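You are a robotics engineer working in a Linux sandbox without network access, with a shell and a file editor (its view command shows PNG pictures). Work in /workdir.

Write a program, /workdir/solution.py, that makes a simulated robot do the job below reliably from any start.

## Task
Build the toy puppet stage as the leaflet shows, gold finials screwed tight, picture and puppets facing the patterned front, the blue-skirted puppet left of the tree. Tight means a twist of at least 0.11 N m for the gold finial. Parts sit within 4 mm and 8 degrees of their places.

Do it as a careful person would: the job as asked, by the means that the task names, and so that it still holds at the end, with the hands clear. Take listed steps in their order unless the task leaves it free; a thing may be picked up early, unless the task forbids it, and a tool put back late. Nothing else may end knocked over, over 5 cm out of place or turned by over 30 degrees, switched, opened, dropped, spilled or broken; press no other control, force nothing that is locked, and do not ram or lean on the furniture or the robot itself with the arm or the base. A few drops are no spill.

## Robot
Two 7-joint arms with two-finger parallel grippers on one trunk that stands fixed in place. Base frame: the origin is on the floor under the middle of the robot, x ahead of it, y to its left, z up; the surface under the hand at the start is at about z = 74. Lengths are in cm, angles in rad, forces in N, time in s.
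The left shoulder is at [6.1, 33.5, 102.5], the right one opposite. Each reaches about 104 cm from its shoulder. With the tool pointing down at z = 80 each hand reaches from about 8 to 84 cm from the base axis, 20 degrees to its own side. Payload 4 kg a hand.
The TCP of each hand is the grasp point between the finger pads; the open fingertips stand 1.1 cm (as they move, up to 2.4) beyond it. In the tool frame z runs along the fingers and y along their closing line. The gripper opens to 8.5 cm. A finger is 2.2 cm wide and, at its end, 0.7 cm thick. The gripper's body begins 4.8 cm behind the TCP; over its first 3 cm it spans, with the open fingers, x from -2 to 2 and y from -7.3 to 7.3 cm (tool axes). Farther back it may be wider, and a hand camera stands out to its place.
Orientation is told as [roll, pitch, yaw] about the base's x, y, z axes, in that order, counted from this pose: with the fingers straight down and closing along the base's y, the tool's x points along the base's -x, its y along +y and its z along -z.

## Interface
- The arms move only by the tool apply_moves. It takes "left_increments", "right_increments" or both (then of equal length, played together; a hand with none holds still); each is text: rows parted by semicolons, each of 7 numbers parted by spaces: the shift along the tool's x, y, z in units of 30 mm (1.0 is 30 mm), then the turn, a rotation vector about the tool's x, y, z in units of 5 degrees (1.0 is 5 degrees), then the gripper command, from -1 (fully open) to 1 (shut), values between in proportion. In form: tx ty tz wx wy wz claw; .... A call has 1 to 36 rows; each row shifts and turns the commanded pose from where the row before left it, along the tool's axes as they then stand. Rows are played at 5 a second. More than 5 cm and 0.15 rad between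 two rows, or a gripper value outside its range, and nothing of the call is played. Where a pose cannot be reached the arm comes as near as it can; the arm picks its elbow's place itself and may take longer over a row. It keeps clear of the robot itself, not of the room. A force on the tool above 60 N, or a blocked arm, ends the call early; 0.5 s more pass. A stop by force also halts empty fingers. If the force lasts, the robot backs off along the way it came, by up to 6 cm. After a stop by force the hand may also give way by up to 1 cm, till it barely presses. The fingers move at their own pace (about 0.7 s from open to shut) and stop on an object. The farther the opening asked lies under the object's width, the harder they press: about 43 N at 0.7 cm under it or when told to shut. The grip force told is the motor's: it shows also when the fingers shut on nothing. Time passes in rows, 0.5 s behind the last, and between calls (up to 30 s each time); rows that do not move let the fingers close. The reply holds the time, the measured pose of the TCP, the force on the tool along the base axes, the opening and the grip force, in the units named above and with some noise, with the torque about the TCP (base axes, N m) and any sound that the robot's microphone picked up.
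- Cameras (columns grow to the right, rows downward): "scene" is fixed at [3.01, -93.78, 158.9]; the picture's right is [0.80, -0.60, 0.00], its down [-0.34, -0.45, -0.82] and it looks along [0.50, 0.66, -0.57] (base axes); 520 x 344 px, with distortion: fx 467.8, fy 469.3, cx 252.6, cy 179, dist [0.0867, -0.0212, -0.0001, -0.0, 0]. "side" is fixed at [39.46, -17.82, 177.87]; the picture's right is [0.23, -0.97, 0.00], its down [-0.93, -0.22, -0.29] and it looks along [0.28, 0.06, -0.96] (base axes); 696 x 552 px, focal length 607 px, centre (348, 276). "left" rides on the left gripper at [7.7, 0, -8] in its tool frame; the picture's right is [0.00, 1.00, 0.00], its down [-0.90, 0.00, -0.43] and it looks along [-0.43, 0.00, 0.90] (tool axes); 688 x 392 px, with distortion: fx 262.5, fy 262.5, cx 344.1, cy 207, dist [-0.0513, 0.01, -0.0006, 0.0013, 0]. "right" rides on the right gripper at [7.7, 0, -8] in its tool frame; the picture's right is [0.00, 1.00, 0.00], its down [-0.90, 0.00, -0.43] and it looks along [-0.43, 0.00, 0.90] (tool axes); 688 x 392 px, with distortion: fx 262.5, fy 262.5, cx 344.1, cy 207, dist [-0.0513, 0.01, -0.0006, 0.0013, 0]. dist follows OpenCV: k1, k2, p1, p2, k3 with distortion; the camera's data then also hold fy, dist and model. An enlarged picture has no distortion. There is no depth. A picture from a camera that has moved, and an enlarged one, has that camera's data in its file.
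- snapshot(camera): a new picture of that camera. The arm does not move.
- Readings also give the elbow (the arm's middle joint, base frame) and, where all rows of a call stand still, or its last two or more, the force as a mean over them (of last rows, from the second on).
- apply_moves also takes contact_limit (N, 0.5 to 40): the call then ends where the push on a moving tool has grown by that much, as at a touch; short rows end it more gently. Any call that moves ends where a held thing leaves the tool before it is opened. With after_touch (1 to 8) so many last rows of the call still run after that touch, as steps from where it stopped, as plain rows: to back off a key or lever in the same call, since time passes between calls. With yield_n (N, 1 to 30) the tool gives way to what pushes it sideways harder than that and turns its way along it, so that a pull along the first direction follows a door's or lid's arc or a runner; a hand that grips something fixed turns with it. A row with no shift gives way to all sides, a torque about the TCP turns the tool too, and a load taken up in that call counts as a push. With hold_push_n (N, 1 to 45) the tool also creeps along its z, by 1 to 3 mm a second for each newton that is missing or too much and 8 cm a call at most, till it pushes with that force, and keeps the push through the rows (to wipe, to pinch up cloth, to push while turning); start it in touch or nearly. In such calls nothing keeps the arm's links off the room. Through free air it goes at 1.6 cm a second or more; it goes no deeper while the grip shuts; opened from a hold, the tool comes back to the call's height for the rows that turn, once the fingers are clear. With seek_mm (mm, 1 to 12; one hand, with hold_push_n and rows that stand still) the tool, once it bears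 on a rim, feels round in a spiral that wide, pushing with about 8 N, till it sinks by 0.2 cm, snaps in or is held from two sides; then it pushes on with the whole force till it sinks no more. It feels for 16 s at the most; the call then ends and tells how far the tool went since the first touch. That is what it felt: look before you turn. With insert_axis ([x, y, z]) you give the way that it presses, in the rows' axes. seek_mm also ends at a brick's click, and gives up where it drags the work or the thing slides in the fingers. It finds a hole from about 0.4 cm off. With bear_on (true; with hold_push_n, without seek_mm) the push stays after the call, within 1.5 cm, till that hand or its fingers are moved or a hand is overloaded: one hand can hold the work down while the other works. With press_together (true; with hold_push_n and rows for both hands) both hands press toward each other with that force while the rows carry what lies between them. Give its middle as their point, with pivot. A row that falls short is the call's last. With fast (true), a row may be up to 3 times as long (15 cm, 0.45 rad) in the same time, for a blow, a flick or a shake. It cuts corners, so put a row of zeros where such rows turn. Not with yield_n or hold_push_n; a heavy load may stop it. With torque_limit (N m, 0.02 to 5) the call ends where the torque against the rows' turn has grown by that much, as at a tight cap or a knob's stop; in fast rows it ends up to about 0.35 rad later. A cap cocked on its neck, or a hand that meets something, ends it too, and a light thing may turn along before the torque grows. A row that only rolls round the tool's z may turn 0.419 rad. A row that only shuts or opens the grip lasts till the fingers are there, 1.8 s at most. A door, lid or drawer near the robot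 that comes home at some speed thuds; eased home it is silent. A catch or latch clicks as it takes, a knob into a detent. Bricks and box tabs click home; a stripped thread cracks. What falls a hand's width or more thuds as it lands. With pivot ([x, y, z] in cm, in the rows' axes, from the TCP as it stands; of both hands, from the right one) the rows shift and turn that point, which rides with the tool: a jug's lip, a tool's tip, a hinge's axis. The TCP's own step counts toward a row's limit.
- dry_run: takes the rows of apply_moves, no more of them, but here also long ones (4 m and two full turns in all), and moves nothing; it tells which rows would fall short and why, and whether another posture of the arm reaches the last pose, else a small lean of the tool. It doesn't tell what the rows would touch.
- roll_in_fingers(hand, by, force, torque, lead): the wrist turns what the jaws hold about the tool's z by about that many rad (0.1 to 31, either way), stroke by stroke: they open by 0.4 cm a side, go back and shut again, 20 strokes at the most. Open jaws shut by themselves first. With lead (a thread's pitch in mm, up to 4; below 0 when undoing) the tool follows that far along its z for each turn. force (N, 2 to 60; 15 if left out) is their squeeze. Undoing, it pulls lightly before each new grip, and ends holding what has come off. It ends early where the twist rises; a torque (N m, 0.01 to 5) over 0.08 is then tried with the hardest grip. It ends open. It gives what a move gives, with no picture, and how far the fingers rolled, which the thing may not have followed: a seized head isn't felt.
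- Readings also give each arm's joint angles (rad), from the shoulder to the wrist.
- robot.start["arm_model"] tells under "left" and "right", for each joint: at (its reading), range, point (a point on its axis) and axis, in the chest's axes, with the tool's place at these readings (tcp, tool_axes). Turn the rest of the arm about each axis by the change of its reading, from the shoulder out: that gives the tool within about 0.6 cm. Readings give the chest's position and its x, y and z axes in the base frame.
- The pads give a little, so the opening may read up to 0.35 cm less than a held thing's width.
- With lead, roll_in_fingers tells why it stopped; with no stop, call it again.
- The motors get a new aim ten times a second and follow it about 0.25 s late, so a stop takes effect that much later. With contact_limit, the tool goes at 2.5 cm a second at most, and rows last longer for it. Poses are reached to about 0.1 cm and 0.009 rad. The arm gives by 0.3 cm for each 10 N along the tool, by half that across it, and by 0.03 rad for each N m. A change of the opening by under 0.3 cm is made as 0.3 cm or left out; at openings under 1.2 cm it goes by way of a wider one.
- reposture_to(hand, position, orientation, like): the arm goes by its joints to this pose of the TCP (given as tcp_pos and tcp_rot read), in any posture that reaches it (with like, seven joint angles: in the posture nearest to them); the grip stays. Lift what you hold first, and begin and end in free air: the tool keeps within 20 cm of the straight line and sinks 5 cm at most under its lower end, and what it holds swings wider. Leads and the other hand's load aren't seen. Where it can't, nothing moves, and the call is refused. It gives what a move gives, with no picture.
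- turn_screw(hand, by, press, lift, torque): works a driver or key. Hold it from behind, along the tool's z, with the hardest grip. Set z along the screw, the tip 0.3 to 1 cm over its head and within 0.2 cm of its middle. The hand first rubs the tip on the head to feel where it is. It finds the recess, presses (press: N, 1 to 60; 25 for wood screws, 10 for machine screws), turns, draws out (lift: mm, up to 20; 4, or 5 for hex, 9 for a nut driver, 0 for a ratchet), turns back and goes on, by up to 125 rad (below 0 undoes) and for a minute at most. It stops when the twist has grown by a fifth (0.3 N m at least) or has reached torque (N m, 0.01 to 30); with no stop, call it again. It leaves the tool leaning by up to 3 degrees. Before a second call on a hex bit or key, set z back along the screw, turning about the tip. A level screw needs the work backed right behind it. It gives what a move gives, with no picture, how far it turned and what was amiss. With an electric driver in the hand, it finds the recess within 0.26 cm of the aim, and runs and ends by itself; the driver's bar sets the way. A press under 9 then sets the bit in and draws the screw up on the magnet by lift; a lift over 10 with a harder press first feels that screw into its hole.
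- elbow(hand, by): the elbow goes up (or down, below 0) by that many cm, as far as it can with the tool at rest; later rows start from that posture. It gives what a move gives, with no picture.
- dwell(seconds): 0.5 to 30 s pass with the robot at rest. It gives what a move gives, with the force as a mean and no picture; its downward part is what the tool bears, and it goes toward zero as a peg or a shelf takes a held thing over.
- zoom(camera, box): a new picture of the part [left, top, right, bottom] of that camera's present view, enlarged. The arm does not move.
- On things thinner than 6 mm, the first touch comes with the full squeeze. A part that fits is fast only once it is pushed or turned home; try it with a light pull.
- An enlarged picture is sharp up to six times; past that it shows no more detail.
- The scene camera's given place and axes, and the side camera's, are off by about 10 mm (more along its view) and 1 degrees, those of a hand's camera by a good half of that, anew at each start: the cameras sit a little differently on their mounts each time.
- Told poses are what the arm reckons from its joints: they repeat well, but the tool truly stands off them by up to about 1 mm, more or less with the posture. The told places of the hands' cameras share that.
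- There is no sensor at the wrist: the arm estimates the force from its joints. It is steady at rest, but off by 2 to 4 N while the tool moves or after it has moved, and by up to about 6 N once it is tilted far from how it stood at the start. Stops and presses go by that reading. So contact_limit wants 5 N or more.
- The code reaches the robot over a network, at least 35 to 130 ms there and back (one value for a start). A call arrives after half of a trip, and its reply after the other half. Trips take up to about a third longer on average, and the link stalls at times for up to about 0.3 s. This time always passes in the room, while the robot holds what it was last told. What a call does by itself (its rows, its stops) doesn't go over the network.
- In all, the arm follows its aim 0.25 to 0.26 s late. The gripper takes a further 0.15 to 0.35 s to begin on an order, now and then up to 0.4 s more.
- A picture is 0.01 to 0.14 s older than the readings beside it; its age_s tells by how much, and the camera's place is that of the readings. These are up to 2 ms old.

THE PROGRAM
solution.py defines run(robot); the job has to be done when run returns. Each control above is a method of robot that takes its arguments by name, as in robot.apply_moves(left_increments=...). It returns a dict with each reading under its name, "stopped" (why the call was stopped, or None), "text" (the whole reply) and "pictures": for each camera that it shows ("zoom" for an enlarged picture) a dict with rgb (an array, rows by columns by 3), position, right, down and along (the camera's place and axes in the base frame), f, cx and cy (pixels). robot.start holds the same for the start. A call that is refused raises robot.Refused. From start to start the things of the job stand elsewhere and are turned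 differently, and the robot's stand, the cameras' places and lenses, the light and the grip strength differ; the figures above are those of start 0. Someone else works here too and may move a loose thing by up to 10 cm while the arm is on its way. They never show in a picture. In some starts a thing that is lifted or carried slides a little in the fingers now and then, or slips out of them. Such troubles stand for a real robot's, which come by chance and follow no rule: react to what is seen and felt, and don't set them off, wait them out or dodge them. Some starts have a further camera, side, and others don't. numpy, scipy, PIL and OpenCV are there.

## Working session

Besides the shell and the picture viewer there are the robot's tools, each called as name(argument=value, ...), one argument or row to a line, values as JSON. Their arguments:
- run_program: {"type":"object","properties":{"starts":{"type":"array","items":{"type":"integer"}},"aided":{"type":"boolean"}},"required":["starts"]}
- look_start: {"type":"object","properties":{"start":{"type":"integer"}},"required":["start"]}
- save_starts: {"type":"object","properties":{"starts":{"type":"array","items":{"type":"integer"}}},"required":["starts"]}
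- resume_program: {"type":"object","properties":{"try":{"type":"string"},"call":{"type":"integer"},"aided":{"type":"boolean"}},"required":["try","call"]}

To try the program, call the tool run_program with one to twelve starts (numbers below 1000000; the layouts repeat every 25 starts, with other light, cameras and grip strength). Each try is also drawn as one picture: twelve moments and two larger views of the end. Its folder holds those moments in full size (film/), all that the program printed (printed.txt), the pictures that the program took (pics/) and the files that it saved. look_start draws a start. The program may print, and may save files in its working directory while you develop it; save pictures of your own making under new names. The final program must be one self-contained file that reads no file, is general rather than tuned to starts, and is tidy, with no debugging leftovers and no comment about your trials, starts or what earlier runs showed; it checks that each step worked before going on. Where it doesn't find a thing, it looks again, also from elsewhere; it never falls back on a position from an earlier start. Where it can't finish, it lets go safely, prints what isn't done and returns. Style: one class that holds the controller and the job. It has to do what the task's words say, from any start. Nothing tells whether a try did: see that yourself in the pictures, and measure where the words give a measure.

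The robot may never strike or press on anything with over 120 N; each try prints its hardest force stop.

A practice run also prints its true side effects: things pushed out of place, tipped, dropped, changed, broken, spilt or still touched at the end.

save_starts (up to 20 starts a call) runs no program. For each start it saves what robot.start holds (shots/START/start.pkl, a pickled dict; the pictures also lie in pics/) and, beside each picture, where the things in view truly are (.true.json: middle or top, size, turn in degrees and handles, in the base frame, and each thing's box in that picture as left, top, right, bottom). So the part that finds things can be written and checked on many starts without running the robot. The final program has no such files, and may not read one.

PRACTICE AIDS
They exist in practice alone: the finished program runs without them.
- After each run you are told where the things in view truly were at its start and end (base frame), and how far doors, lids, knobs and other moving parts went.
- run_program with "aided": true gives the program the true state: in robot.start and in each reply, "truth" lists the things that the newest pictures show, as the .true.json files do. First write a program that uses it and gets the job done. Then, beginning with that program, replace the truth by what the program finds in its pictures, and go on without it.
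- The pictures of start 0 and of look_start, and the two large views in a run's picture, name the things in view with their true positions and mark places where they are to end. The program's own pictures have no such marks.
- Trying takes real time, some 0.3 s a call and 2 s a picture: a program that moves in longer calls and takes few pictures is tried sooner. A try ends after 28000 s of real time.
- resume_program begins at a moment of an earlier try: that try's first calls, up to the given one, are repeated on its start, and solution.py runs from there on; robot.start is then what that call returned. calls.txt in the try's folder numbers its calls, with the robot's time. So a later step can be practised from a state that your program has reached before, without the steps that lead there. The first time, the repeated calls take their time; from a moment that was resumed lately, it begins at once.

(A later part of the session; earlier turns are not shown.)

run_program(
  starts=[0,1,2,4,5,6,8,9],
  aided=true,
)

```text
start 0: the program ran to its end; ended at 773 s after 643 calls; force stops 0; side effects: stage finial0 is still touched; picture: runs/026_start0/film.png
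truly, at the start (base frame, cm): stage floor middle [67.5, -11.0, 75.2], turned -99.0 degrees; grooved stage post middle [82.1, 26.4, 84.2], turned -86.0 degrees; black trestle middle [72.1, 25.8, 77.4], turned -86.0 degrees; grooved stage post middle [82.7, 16.4, 84.2], turned 94.0 degrees; black trestle middle [72.7, 15.8, 77.4], turned -86.0 degrees; painted backdrop middle [73.1, -47.1, 81.8], turned -101.0 degrees; carved gable middle [54.9, -4.1, 76.7], turned -99.0 degrees; green banana trunk middle [49.6, -32.6, 75.4], turned -107.0 degrees; blue-skirted little puppet middle [61.1, -52.9, 79.7], turned -101.0 degrees; leaf-shaped tree middle [64.4, -36.2, 80.0], turned -101.0 degrees; red-faced little puppet middle [62.6, -44.5, 79.7], turned -101.0 degrees; gold finial middle [54.9, 29.1, 75.5], turned -133.0 degrees; gold finial middle [60.1, 14.7, 75.5], turned -102.0 degrees
truly, at the end (base frame, cm): stage floor middle [67.6, -11.0, 75.2], turned -99.0 degrees; grooved stage post middle [73.8, 0.6, 84.4], turned -99.0 degrees; black trestle middle [72.1, 25.8, 77.4], turned -87.0 degrees; grooved stage post middle [69.7, -24.0, 84.4], turned 77.0 degrees; black trestle middle [72.7, 15.8, 77.4], turned -87.0 degrees; painted backdrop middle [71.8, -11.7, 83.8], turned -99.0 degrees; carved gable middle [71.7, -11.7, 94.1], turned -99.0 degrees; green banana trunk middle [49.6, -32.6, 75.4], turned -107.0 degrees; blue-skirted little puppet middle [61.1, -52.9, 79.7], turned -101.0 degrees; leaf-shaped tree middle [64.4, -36.2, 80.0], turned -101.0 degrees; red-faced little puppet middle [62.6, -44.5, 79.7], turned -101.0 degrees; gold finial middle [73.6, 0.5, 95.7], turned 15.0 degrees; gold finial middle [69.6, -24.1, 94.4], turned -83.0 degrees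; stage leaflet middle [92.9, -14.6, 87.3], turned -98.0 degrees; post holder middle [76.9, 21.1, 75.1], turned -87.0 degrees; figure holder middle [67.2, -45.9, 75.1], turned -101.0 degrees
414 the left finial is not where it was
538 the left finial would not go in
643 the left finial would not go in
643 RuntimeError('the left finial would not go in')

start 1: the program ran to its end; ended at 1412 s after 1072 calls; force stops 0; side effects: none; picture: runs/026_start1/film.png
truly, at the start (base frame, cm): stage floor middle [67.5, -11.0, 75.2], turned -99.0 degrees; grooved stage post middle [83.2, 17.2, 84.2], turned -119.0 degrees; black trestle middle [74.4, 22.1, 77.4], turned -119.0 degrees; grooved stage post middle [78.3, 8.5, 84.2], turned 61.0 degrees; black trestle middle [69.6, 13.4, 77.4], turned -119.0 degrees; painted backdrop middle [68.0, -43.5, 81.8], turned -92.0 degrees; carved gable middle [56.1, -4.7, 76.7], turned -106.0 degrees; green banana trunk middle [47.4, -32.0, 75.4], turned -102.0 degrees; blue-skirted little puppet middle [57.0, -51.1, 79.7], turned -92.0 degrees; leaf-shaped tree middle [57.7, -34.1, 80.0], turned -92.0 degrees; red-faced little puppet middle [57.3, -42.6, 79.7], turned -92.0 degrees; gold finial middle [67.6, 27.5, 75.5], turned -78.0 degrees; gold finial middle [56.5, 21.8, 75.5], turned -81.0 degrees; figure holder middle [62.0, -43.3, 75.1], turned -92.0 degrees; post holder middle [75.9, 15.5, 75.1], turned -119.0 degrees
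truly, at the end (base frame, cm): stage floor middle [67.5, -11.0, 75.2], turned -99.0 degrees; grooved stage post middle [73.6, 0.6, 84.5], turned -103.0 degrees; black trestle middle [65.2, -1.3, 77.6], turned -99.0 degrees; grooved stage post middle [69.6, -24.1, 84.4], turned 77.0 degrees; black trestle middle [62.2, -19.5, 77.6], turned -99.0 degrees; painted backdrop middle [71.6, -11.8, 83.8], turned -99.0 degrees; carved gable middle [71.6, -11.8, 94.1], turned -99.0 degrees; green banana trunk middle [63.7, -10.5, 79.7], turned -99.0 degrees; blue-skirted little puppet middle [64.8, -5.0, 84.6], turned -99.0 degrees; leaf-shaped tree middle [63.8, -10.5, 84.9], turned -100.0 degrees; red-faced little puppet middle [62.8, -16.1, 84.6], turned -101.0 degrees; gold finial middle [73.6, 0.7, 94.5], turned -83.0 degrees; gold finial middle [69.6, -24.2, 94.4], turned -9.0 degrees; figure holder middle [62.0, -43.3, 75.1], turned -92.0 degrees

start 2: the program ran to its end; ended at 952 s after 836 calls; force stops 0; side effects: stage finial0 is still touched; picture: runs/026_start2/film.png
truly, at the start (base frame, cm): stage floor middle [67.5, -11.0, 75.2], turned -99.0 degrees; grooved stage post middle [82.8, 21.0, 84.2], turned -104.0 degrees; black trestle middle [73.1, 23.5, 77.4], turned -104.0 degrees; grooved stage post middle [80.3, 11.3, 84.2], turned 76.0 degrees; black trestle middle [70.7, 13.8, 77.4], turned -104.0 degrees; painted backdrop middle [70.7, -47.9, 81.8], turned -102.0 degrees; carved gable middle [52.7, -5.1, 76.7], turned -99.0 degrees; green banana trunk middle [47.5, -32.6, 75.4], turned -107.0 degrees; blue-skirted little puppet middle [58.6, -53.5, 79.7], turned -102.0 degrees; leaf-shaped tree middle [62.1,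 -36.8, 80.0], turned -102.0 degrees; red-faced little puppet middle [60.3, -45.1, 79.7], turned -102.0 degrees; gold finial middle [61.9, 26.4, 75.5], turned -77.0 degrees; gold finial middle [54.9, 23.7, 75.5], turned -93.0 degrees; post holder middle [76.3, 17.5, 75.1], turned -104.0 degrees
truly, at the end (base frame, cm): stage floor middle [67.5, -11.0, 75.2], turned -100.0 degrees; grooved stage post middle [73.8, 0.6, 84.4], turned -100.0 degrees; black trestle middle [73.1, 23.5, 77.4], turned -104.0 degrees; grooved stage post middle [69.6, -24.1, 84.4], turned 77.0 degrees; black trestle middle [70.7, 13.8, 77.4], turned -104.0 degrees; painted backdrop middle [71.7, -11.6, 83.8], turned -100.0 degrees; carved gable middle [71.7, -11.7, 94.1], turned -99.0 degrees; green banana trunk middle [47.5, -32.6, 75.4], turned -107.0 degrees; blue-skirted little puppet middle [58.6, -53.5, 79.7], turned -102.0 degrees; leaf-shaped tree middle [62.1, -36.8, 80.0], turned -102.0 degrees; red-faced little puppet middle [60.3, -45.1, 79.7], turned -102.0 degrees; gold finial middle [73.5, 0.5, 95.6], turned 95.0 degrees; gold finial middle [69.6, -24.2, 94.4], turned -16.0 degrees; post holder middle [76.3, 17.5, 75.1], turned -104.0 degrees; stage leaflet middle [94.0, -15.1, 87.3], turned -93.0 degrees; figure holder middle [64.8, -46.6, 75.1], turned -102.0 degrees
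309 the fingers did not close on the right finial
326 the fingers did not close on the right finial
619 the left finial would not go in
732 the left finial would not go in
836 the left finial would not go in
836 RuntimeError('the left finial would not go in')

start 4: the program ran to its end; ended at 752 s after 609 calls; force stops 0; side effects: none; picture: runs/026_start4/film.png
truly, at the start (base frame, cm): stage floor middle [67.5, -11.0, 75.2], turned -99.0 degrees; grooved stage post middle [82.9, 22.1, 84.2], turned -81.0 degrees; black trestle middle [73.0, 20.5, 77.4], turned -81.0 degrees; grooved stage post middle [84.5, 12.2, 84.2], turned 99.0 degrees; black trestle middle [74.7, 10.6, 77.4], turned -81.0 degrees; painted backdrop middle [67.7, -46.8, 81.8], turned -86.0 degrees; carved gable middle [54.7, -2.7, 76.7], turned -119.0 degrees; green banana trunk middle [47.4, -32.0, 75.4], turned -102.0 degrees; blue-skirted little puppet middle [57.6, -55.5, 79.7], turned -86.0 degrees; leaf-shaped tree middle [56.4, -38.5, 80.0], turned -86.0 degrees; red-faced little puppet middle [57.0, -47.0, 79.7], turned -86.0 degrees; gold finial middle [69.2, 28.8, 75.5], turned -122.0 degrees; gold finial middle [53.2, 16.4, 75.5], turned -124.0 degrees
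truly, at the end (base frame, cm): stage floor middle [67.7, -11.2, 75.2], turned -100.0 degrees; grooved stage post middle [74.0, 0.4, 84.5], turned -99.0 degrees; black trestle middle [73.0, 20.5, 77.4], turned -81.0 degrees; grooved stage post middle [69.7, -24.2, 84.4], turned 76.0 degrees; black trestle middle [74.7, 10.6, 77.4], turned -81.0 degrees; painted backdrop middle [71.9, -11.9, 83.8], turned -100.0 degrees; carved gable middle [71.9, -11.9, 94.1], turned -100.0 degrees; green banana trunk middle [47.4, -32.0, 75.4], turned -102.0 degrees; blue-skirted little puppet middle [57.6, -55.5, 79.7], turned -86.0 degrees; leaf-shaped tree middle [56.4, -38.5, 80.0], turned -86.0 degrees; red-faced little puppet middle [57.0, -47.0, 79.7], turned -86.0 degrees; gold finial middle [74.0, 0.6, 94.9], turned -85.0 degrees; gold finial middle [69.7, -24.3, 94.4], turned 123.0 degrees; post holder middle [78.3, 16.3, 75.1], turned -81.0 degrees; stage leaflet middle [93.3, -15.5, 87.3], turned -102.0 degrees
570 the left finial does not sit in its place
592 the fingers did not close on the left finial
609 the fingers did not close on the left finial
609 RuntimeError('the fingers did not close on the left finial')

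start 5: the program ran to its end; ended at 1280 s after 982 calls; force stops 0; side effects: none; picture: runs/026_start5/film.png
truly, at the start (base frame, cm): stage floor middle [67.5, -11.0, 75.2], turned -99.0 degrees; grooved stage post middle [80.5, 20.1, 84.2], turned -116.0 degrees; black trestle middle [71.5, 24.5, 77.4], turned -116.0 degrees; grooved stage post middle [76.1, 11.1, 84.2], turned 64.0 degrees; black trestle middle [67.1, 15.5, 77.4], turned -116.0 degrees; painted backdrop middle [68.3, -44.6, 81.8], turned -103.0 degrees; carved gable middle [53.4, -4.9, 76.7], turned -98.0 degrees; green banana trunk middle [47.4, -32.0, 75.4], turned -102.0 degrees; blue-skirted little puppet middle [56.2, -50.0, 79.7], turned -103.0 degrees; leaf-shaped tree middle [60.0, -33.4, 80.0], turned -103.0 degrees; red-faced little puppet middle [58.0, -41.7, 79.7], turned -103.0 degrees; gold finial middle [57.7, 30.2, 75.5], turned -91.0 degrees; gold finial middle [51.8, 13.7, 75.5], turned -66.0 degrees; figure holder middle [62.5, -43.2, 75.1], turned -103.0 degrees; post holder middle [73.4, 18.0, 75.1], turned -116.0 degrees
truly, at the end (base frame, cm): stage floor middle [67.6, -11.0, 75.2], turned -99.0 degrees; grooved stage post middle [73.8, 0.6, 84.5], turned -103.0 degrees; black trestle middle [65.4, -1.3, 77.6], turned -100.0 degrees; grooved stage post middle [69.7, -24.0, 84.5], turned 77.0 degrees; black trestle middle [62.4, -19.5, 77.6], turned -99.0 degrees; painted backdrop middle [71.8, -11.7, 83.8], turned -99.0 degrees; carved gable middle [71.7, -11.7, 94.1], turned -99.0 degrees; green banana trunk middle [63.9, -10.5, 79.7], turned -99.0 degrees; blue-skirted little puppet middle [64.9, -5.0, 84.6], turned -100.0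 degrees; leaf-shaped tree middle [63.9, -10.5, 84.9], turned -100.0 degrees; red-faced little puppet middle [63.0, -16.1, 84.6], turned -101.0 degrees; gold finial middle [73.8, 0.7, 94.4], turned -22.0 degrees; gold finial middle [69.7, -24.1, 94.4], turned -178.0 degrees; figure holder middle [62.5, -43.2, 75.1], turned -103.0 degrees; post holder middle [73.4, 18.0, 75.1], turned -116.0 degrees
502 the left finial would not go in

start 6: the program ran to its end; ended at 1300 s after 936 calls; force stops 0; side effects: stage trestle0 is still touched; picture: runs/026_start6/film.png
truly, at the start (base frame, cm): stage floor middle [67.5, -11.0, 75.2], turned -99.0 degrees; grooved stage post middle [75.1, 16.8, 84.2], turned -124.0 degrees; black trestle middle [66.9, 22.5, 77.4], turned -124.0 degrees; grooved stage post middle [69.5, 8.6, 84.2], turned 56.0 degrees; black trestle middle [61.2, 14.2, 77.4], turned -124.0 degrees; painted backdrop middle [70.6, -47.9, 81.8], turned -92.0 degrees; carved gable middle [56.6, -6.8, 76.7], turned -101.0 degrees; green banana trunk middle [48.7, -32.3, 75.4], turned -107.0 degrees; blue-skirted little puppet middle [59.7, -55.5, 79.7], turned -92.0 degrees; leaf-shaped tree middle [60.2, -38.5, 80.0], turned -92.0 degrees; red-faced little puppet middle [59.9, -47.0, 79.7], turned -92.0 degrees; gold finial middle [56.6, 31.2, 75.5], turned -85.0 degrees; gold finial middle [55.2, 23.2, 75.5], turned -67.0 degrees; figure holder middle [64.7, -47.7, 75.1], turned -92.0 degrees; post holder middle [67.8, 15.8, 75.1], turned -124.0 degrees; stage leaflet middle [89.8, -17.6, 87.3], turned -98.0 degrees
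truly, at the end (base frame, cm): stage floor middle [67.6, -11.1, 75.2], turned -99.0 degrees; grooved stage post middle [73.7, 0.5, 84.5], turned -103.0 degrees; black trestle middle [65.3, -1.5, 79.2], turned -103.0 degrees; grooved stage post middle [69.7, -24.1, 84.4], turned 77.0 degrees; black trestle middle [62.3, -19.6, 77.6], turned -100.0 degrees; painted backdrop middle [71.7, -11.9, 83.8], turned -99.0 degrees; carved gable middle [71.7, -11.8, 94.1], turned -99.0 degrees; green banana trunk middle [48.7, -32.3, 75.4], turned -107.0 degrees; blue-skirted little puppet middle [59.7, -55.5, 79.7], turned -92.0 degrees; leaf-shaped tree middle [60.2, -38.5, 80.0], turned -92.0 degrees; red-faced little puppet middle [59.9, -47.0, 79.7], turned -92.0 degrees; gold finial middle [73.7, 0.5, 94.6], turned -8.0 degrees; gold finial middle [69.6, -24.2, 94.4], turned -65.0 degrees; post holder middle [67.8, 15.8, 75.1], turned -124.0 degrees; stage leaflet middle [89.8, -17.6, 87.3], turned -98.0 degrees; figure holder middle [64.7, -47.7, 75.1], turned -92.0 degrees
694 the left trestle would not go in
812 the left trestle would not go in
936 the left trestle would not go in
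936 RuntimeError('the left trestle would not go in')

start 8: the program ran to its end; ended at 1097 s after 949 calls; force stops 0; side effects: stage finial0 is still touched; picture: runs/026_start8/film.png
truly, at the start (base frame, cm): stage floor middle [67.5, -11.0, 75.2], turned -99.0 degrees; grooved stage post middle [78.5, 23.2, 84.2], turned -65.0 degrees; black trestle middle [69.4, 19.0, 77.4], turned -65.0 degrees; grooved stage post middle [82.6, 14.1, 84.2], turned 115.0 degrees; black trestle middle [73.5, 9.9, 77.4], turned -65.0 degrees; painted backdrop middle [67.2, -39.4, 81.8], turned -99.0 degrees; carved gable middle [55.0, -4.4, 76.7], turned -118.0 degrees; green banana trunk middle [47.4, -32.0, 75.4], turned -102.0 degrees; blue-skirted little puppet middle [55.5, -45.7, 79.7], turned -99.0 degrees; leaf-shaped tree middle [57.9, -28.9, 80.0], turned -99.0 degrees; red-faced little puppet middle [56.6, -37.3, 79.7], turned -99.0 degrees; gold finial middle [64.0, 31.4, 75.5], turned -87.0 degrees; gold finial middle [61.9, 25.0, 75.5], turned -109.0 degrees; post holder middle [75.5, 16.3, 75.1], turned -65.0 degrees; figure holder middle [61.3, -38.5, 75.1], turned -99.0 degrees
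truly, at the end (base frame, cm): stage floor middle [67.5, -11.0, 75.2], turned -100.0 degrees; grooved stage post middle [73.8, 0.6, 84.4], turned -100.0 degrees; black trestle middle [69.4, 19.0, 77.4], turned -65.0 degrees; grooved stage post middle [69.5, -24.0, 84.4], turned 76.0 degrees; black trestle middle [73.5, 9.9, 77.4], turned -65.0 degrees; painted backdrop middle [71.7, -11.7, 83.8], turned -100.0 degrees; carved gable middle [71.6, -11.7, 94.1], turned -100.0 degrees; green banana trunk middle [47.4, -32.0, 75.4], turned -102.0 degrees; blue-skirted little puppet middle [55.5, -45.7, 79.7], turned -99.0 degrees; leaf-shaped tree middle [57.9, -28.9, 80.0], turned -99.0 degrees; red-faced little puppet middle [56.6, -37.3, 79.7], turned -99.0 degrees; gold finial middle [73.8, 0.5, 95.7], turned -19.0 degrees; gold finial middle [69.5, -24.1, 94.4], turned -135.0 degrees; post holder middle [75.5, 16.3, 75.1], turned -65.0 degrees; stage leaflet middle [92.5, -13.5, 87.3], turned -99.0 degrees; figure holder middle [61.3, -38.5, 75.1], turned -99.0 degrees
596 the right finial does not get tight
735 the left finial would not go in
845 the left finial would not go in
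949 the left finial would not go in
949 RuntimeError('the left finial would not go in')

start 9: the program ran to its end; ended at 978 s after 798 calls; force stops 0; side effects: stage finial0 is still touched; picture: runs/026_start9/film.png
truly, at the start (base frame, cm): stage floor middle [67.5, -11.0, 75.2], turned -99.0 degrees; grooved stage post middle [82.6, 22.0, 84.2], turned -79.0 degrees; black trestle middle [72.8, 20.1, 77.4], turned -79.0 degrees; grooved stage post middle [84.5, 12.2, 84.2], turned 101.0 degrees; black trestle middle [74.7, 10.3, 77.4], turned -79.0 degrees; painted backdrop middle [71.7, -46.7, 81.8], turned -81.0 degrees; carved gable middle [56.3, -6.6, 76.7], turned -85.0 degrees; green banana trunk middle [48.1, -30.0, 75.4], turned -106.0 degrees; blue-skirted little puppet middle [62.4, -56.2, 79.7], turned -81.0 degrees; leaf-shaped tree middle [59.8, -39.4, 80.0], turned -81.0 degrees; red-faced little puppet middle [61.0, -47.8, 79.7], turned -81.0 degrees; gold finial middle [70.2, 29.8, 75.5], turned -115.0 degrees; gold finial middle [54.3, 17.4, 75.5], turned -132.0 degrees; figure holder middle [65.8, -47.6, 75.1], turned -81.0 degrees
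truly, at the end (base frame, cm): stage floor middle [67.7, -11.0, 75.2], turned -100.0 degrees; grooved stage post middle [74.1, 0.5, 84.5], turned -99.0 degrees; black trestle middle [72.8, 20.1, 77.4], turned -79.0 degrees; grooved stage post middle [69.6, -24.1, 84.4], turned 76.0 degrees; black trestle middle [74.7, 10.3, 77.4], turned -79.0 degrees; painted backdrop middle [71.9, -11.8, 83.8], turned -100.0 degrees; carved gable middle [71.9, -11.8, 94.1], turned -101.0 degrees; green banana trunk middle [48.1, -30.0, 75.4], turned -106.0 degrees; blue-skirted little puppet middle [62.4, -56.2, 79.7], turned -81.0 degrees; leaf-shaped tree middle [59.8, -39.4, 80.0], turned -81.0 degrees; red-faced little puppet middle [61.1, -47.8, 79.7], turned -81.0 degrees; gold finial middle [74.1, 0.3, 95.7], turned -66.0 degrees; gold finial middle [69.6, -24.2, 94.4], turned -130.0 degrees; post holder middle [78.1, 16.0, 75.1], turned -79.0 degrees; stage leaflet middle [91.8, -16.6, 87.3], turned -105.0 degrees; figure holder middle [65.8, -47.6, 75.1], turned -81.0 degrees
589 the left hand has no clear way back
692 the left finial would not go in
798 the left finial would not go in
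798 RuntimeError('the left finial would not go in')
```

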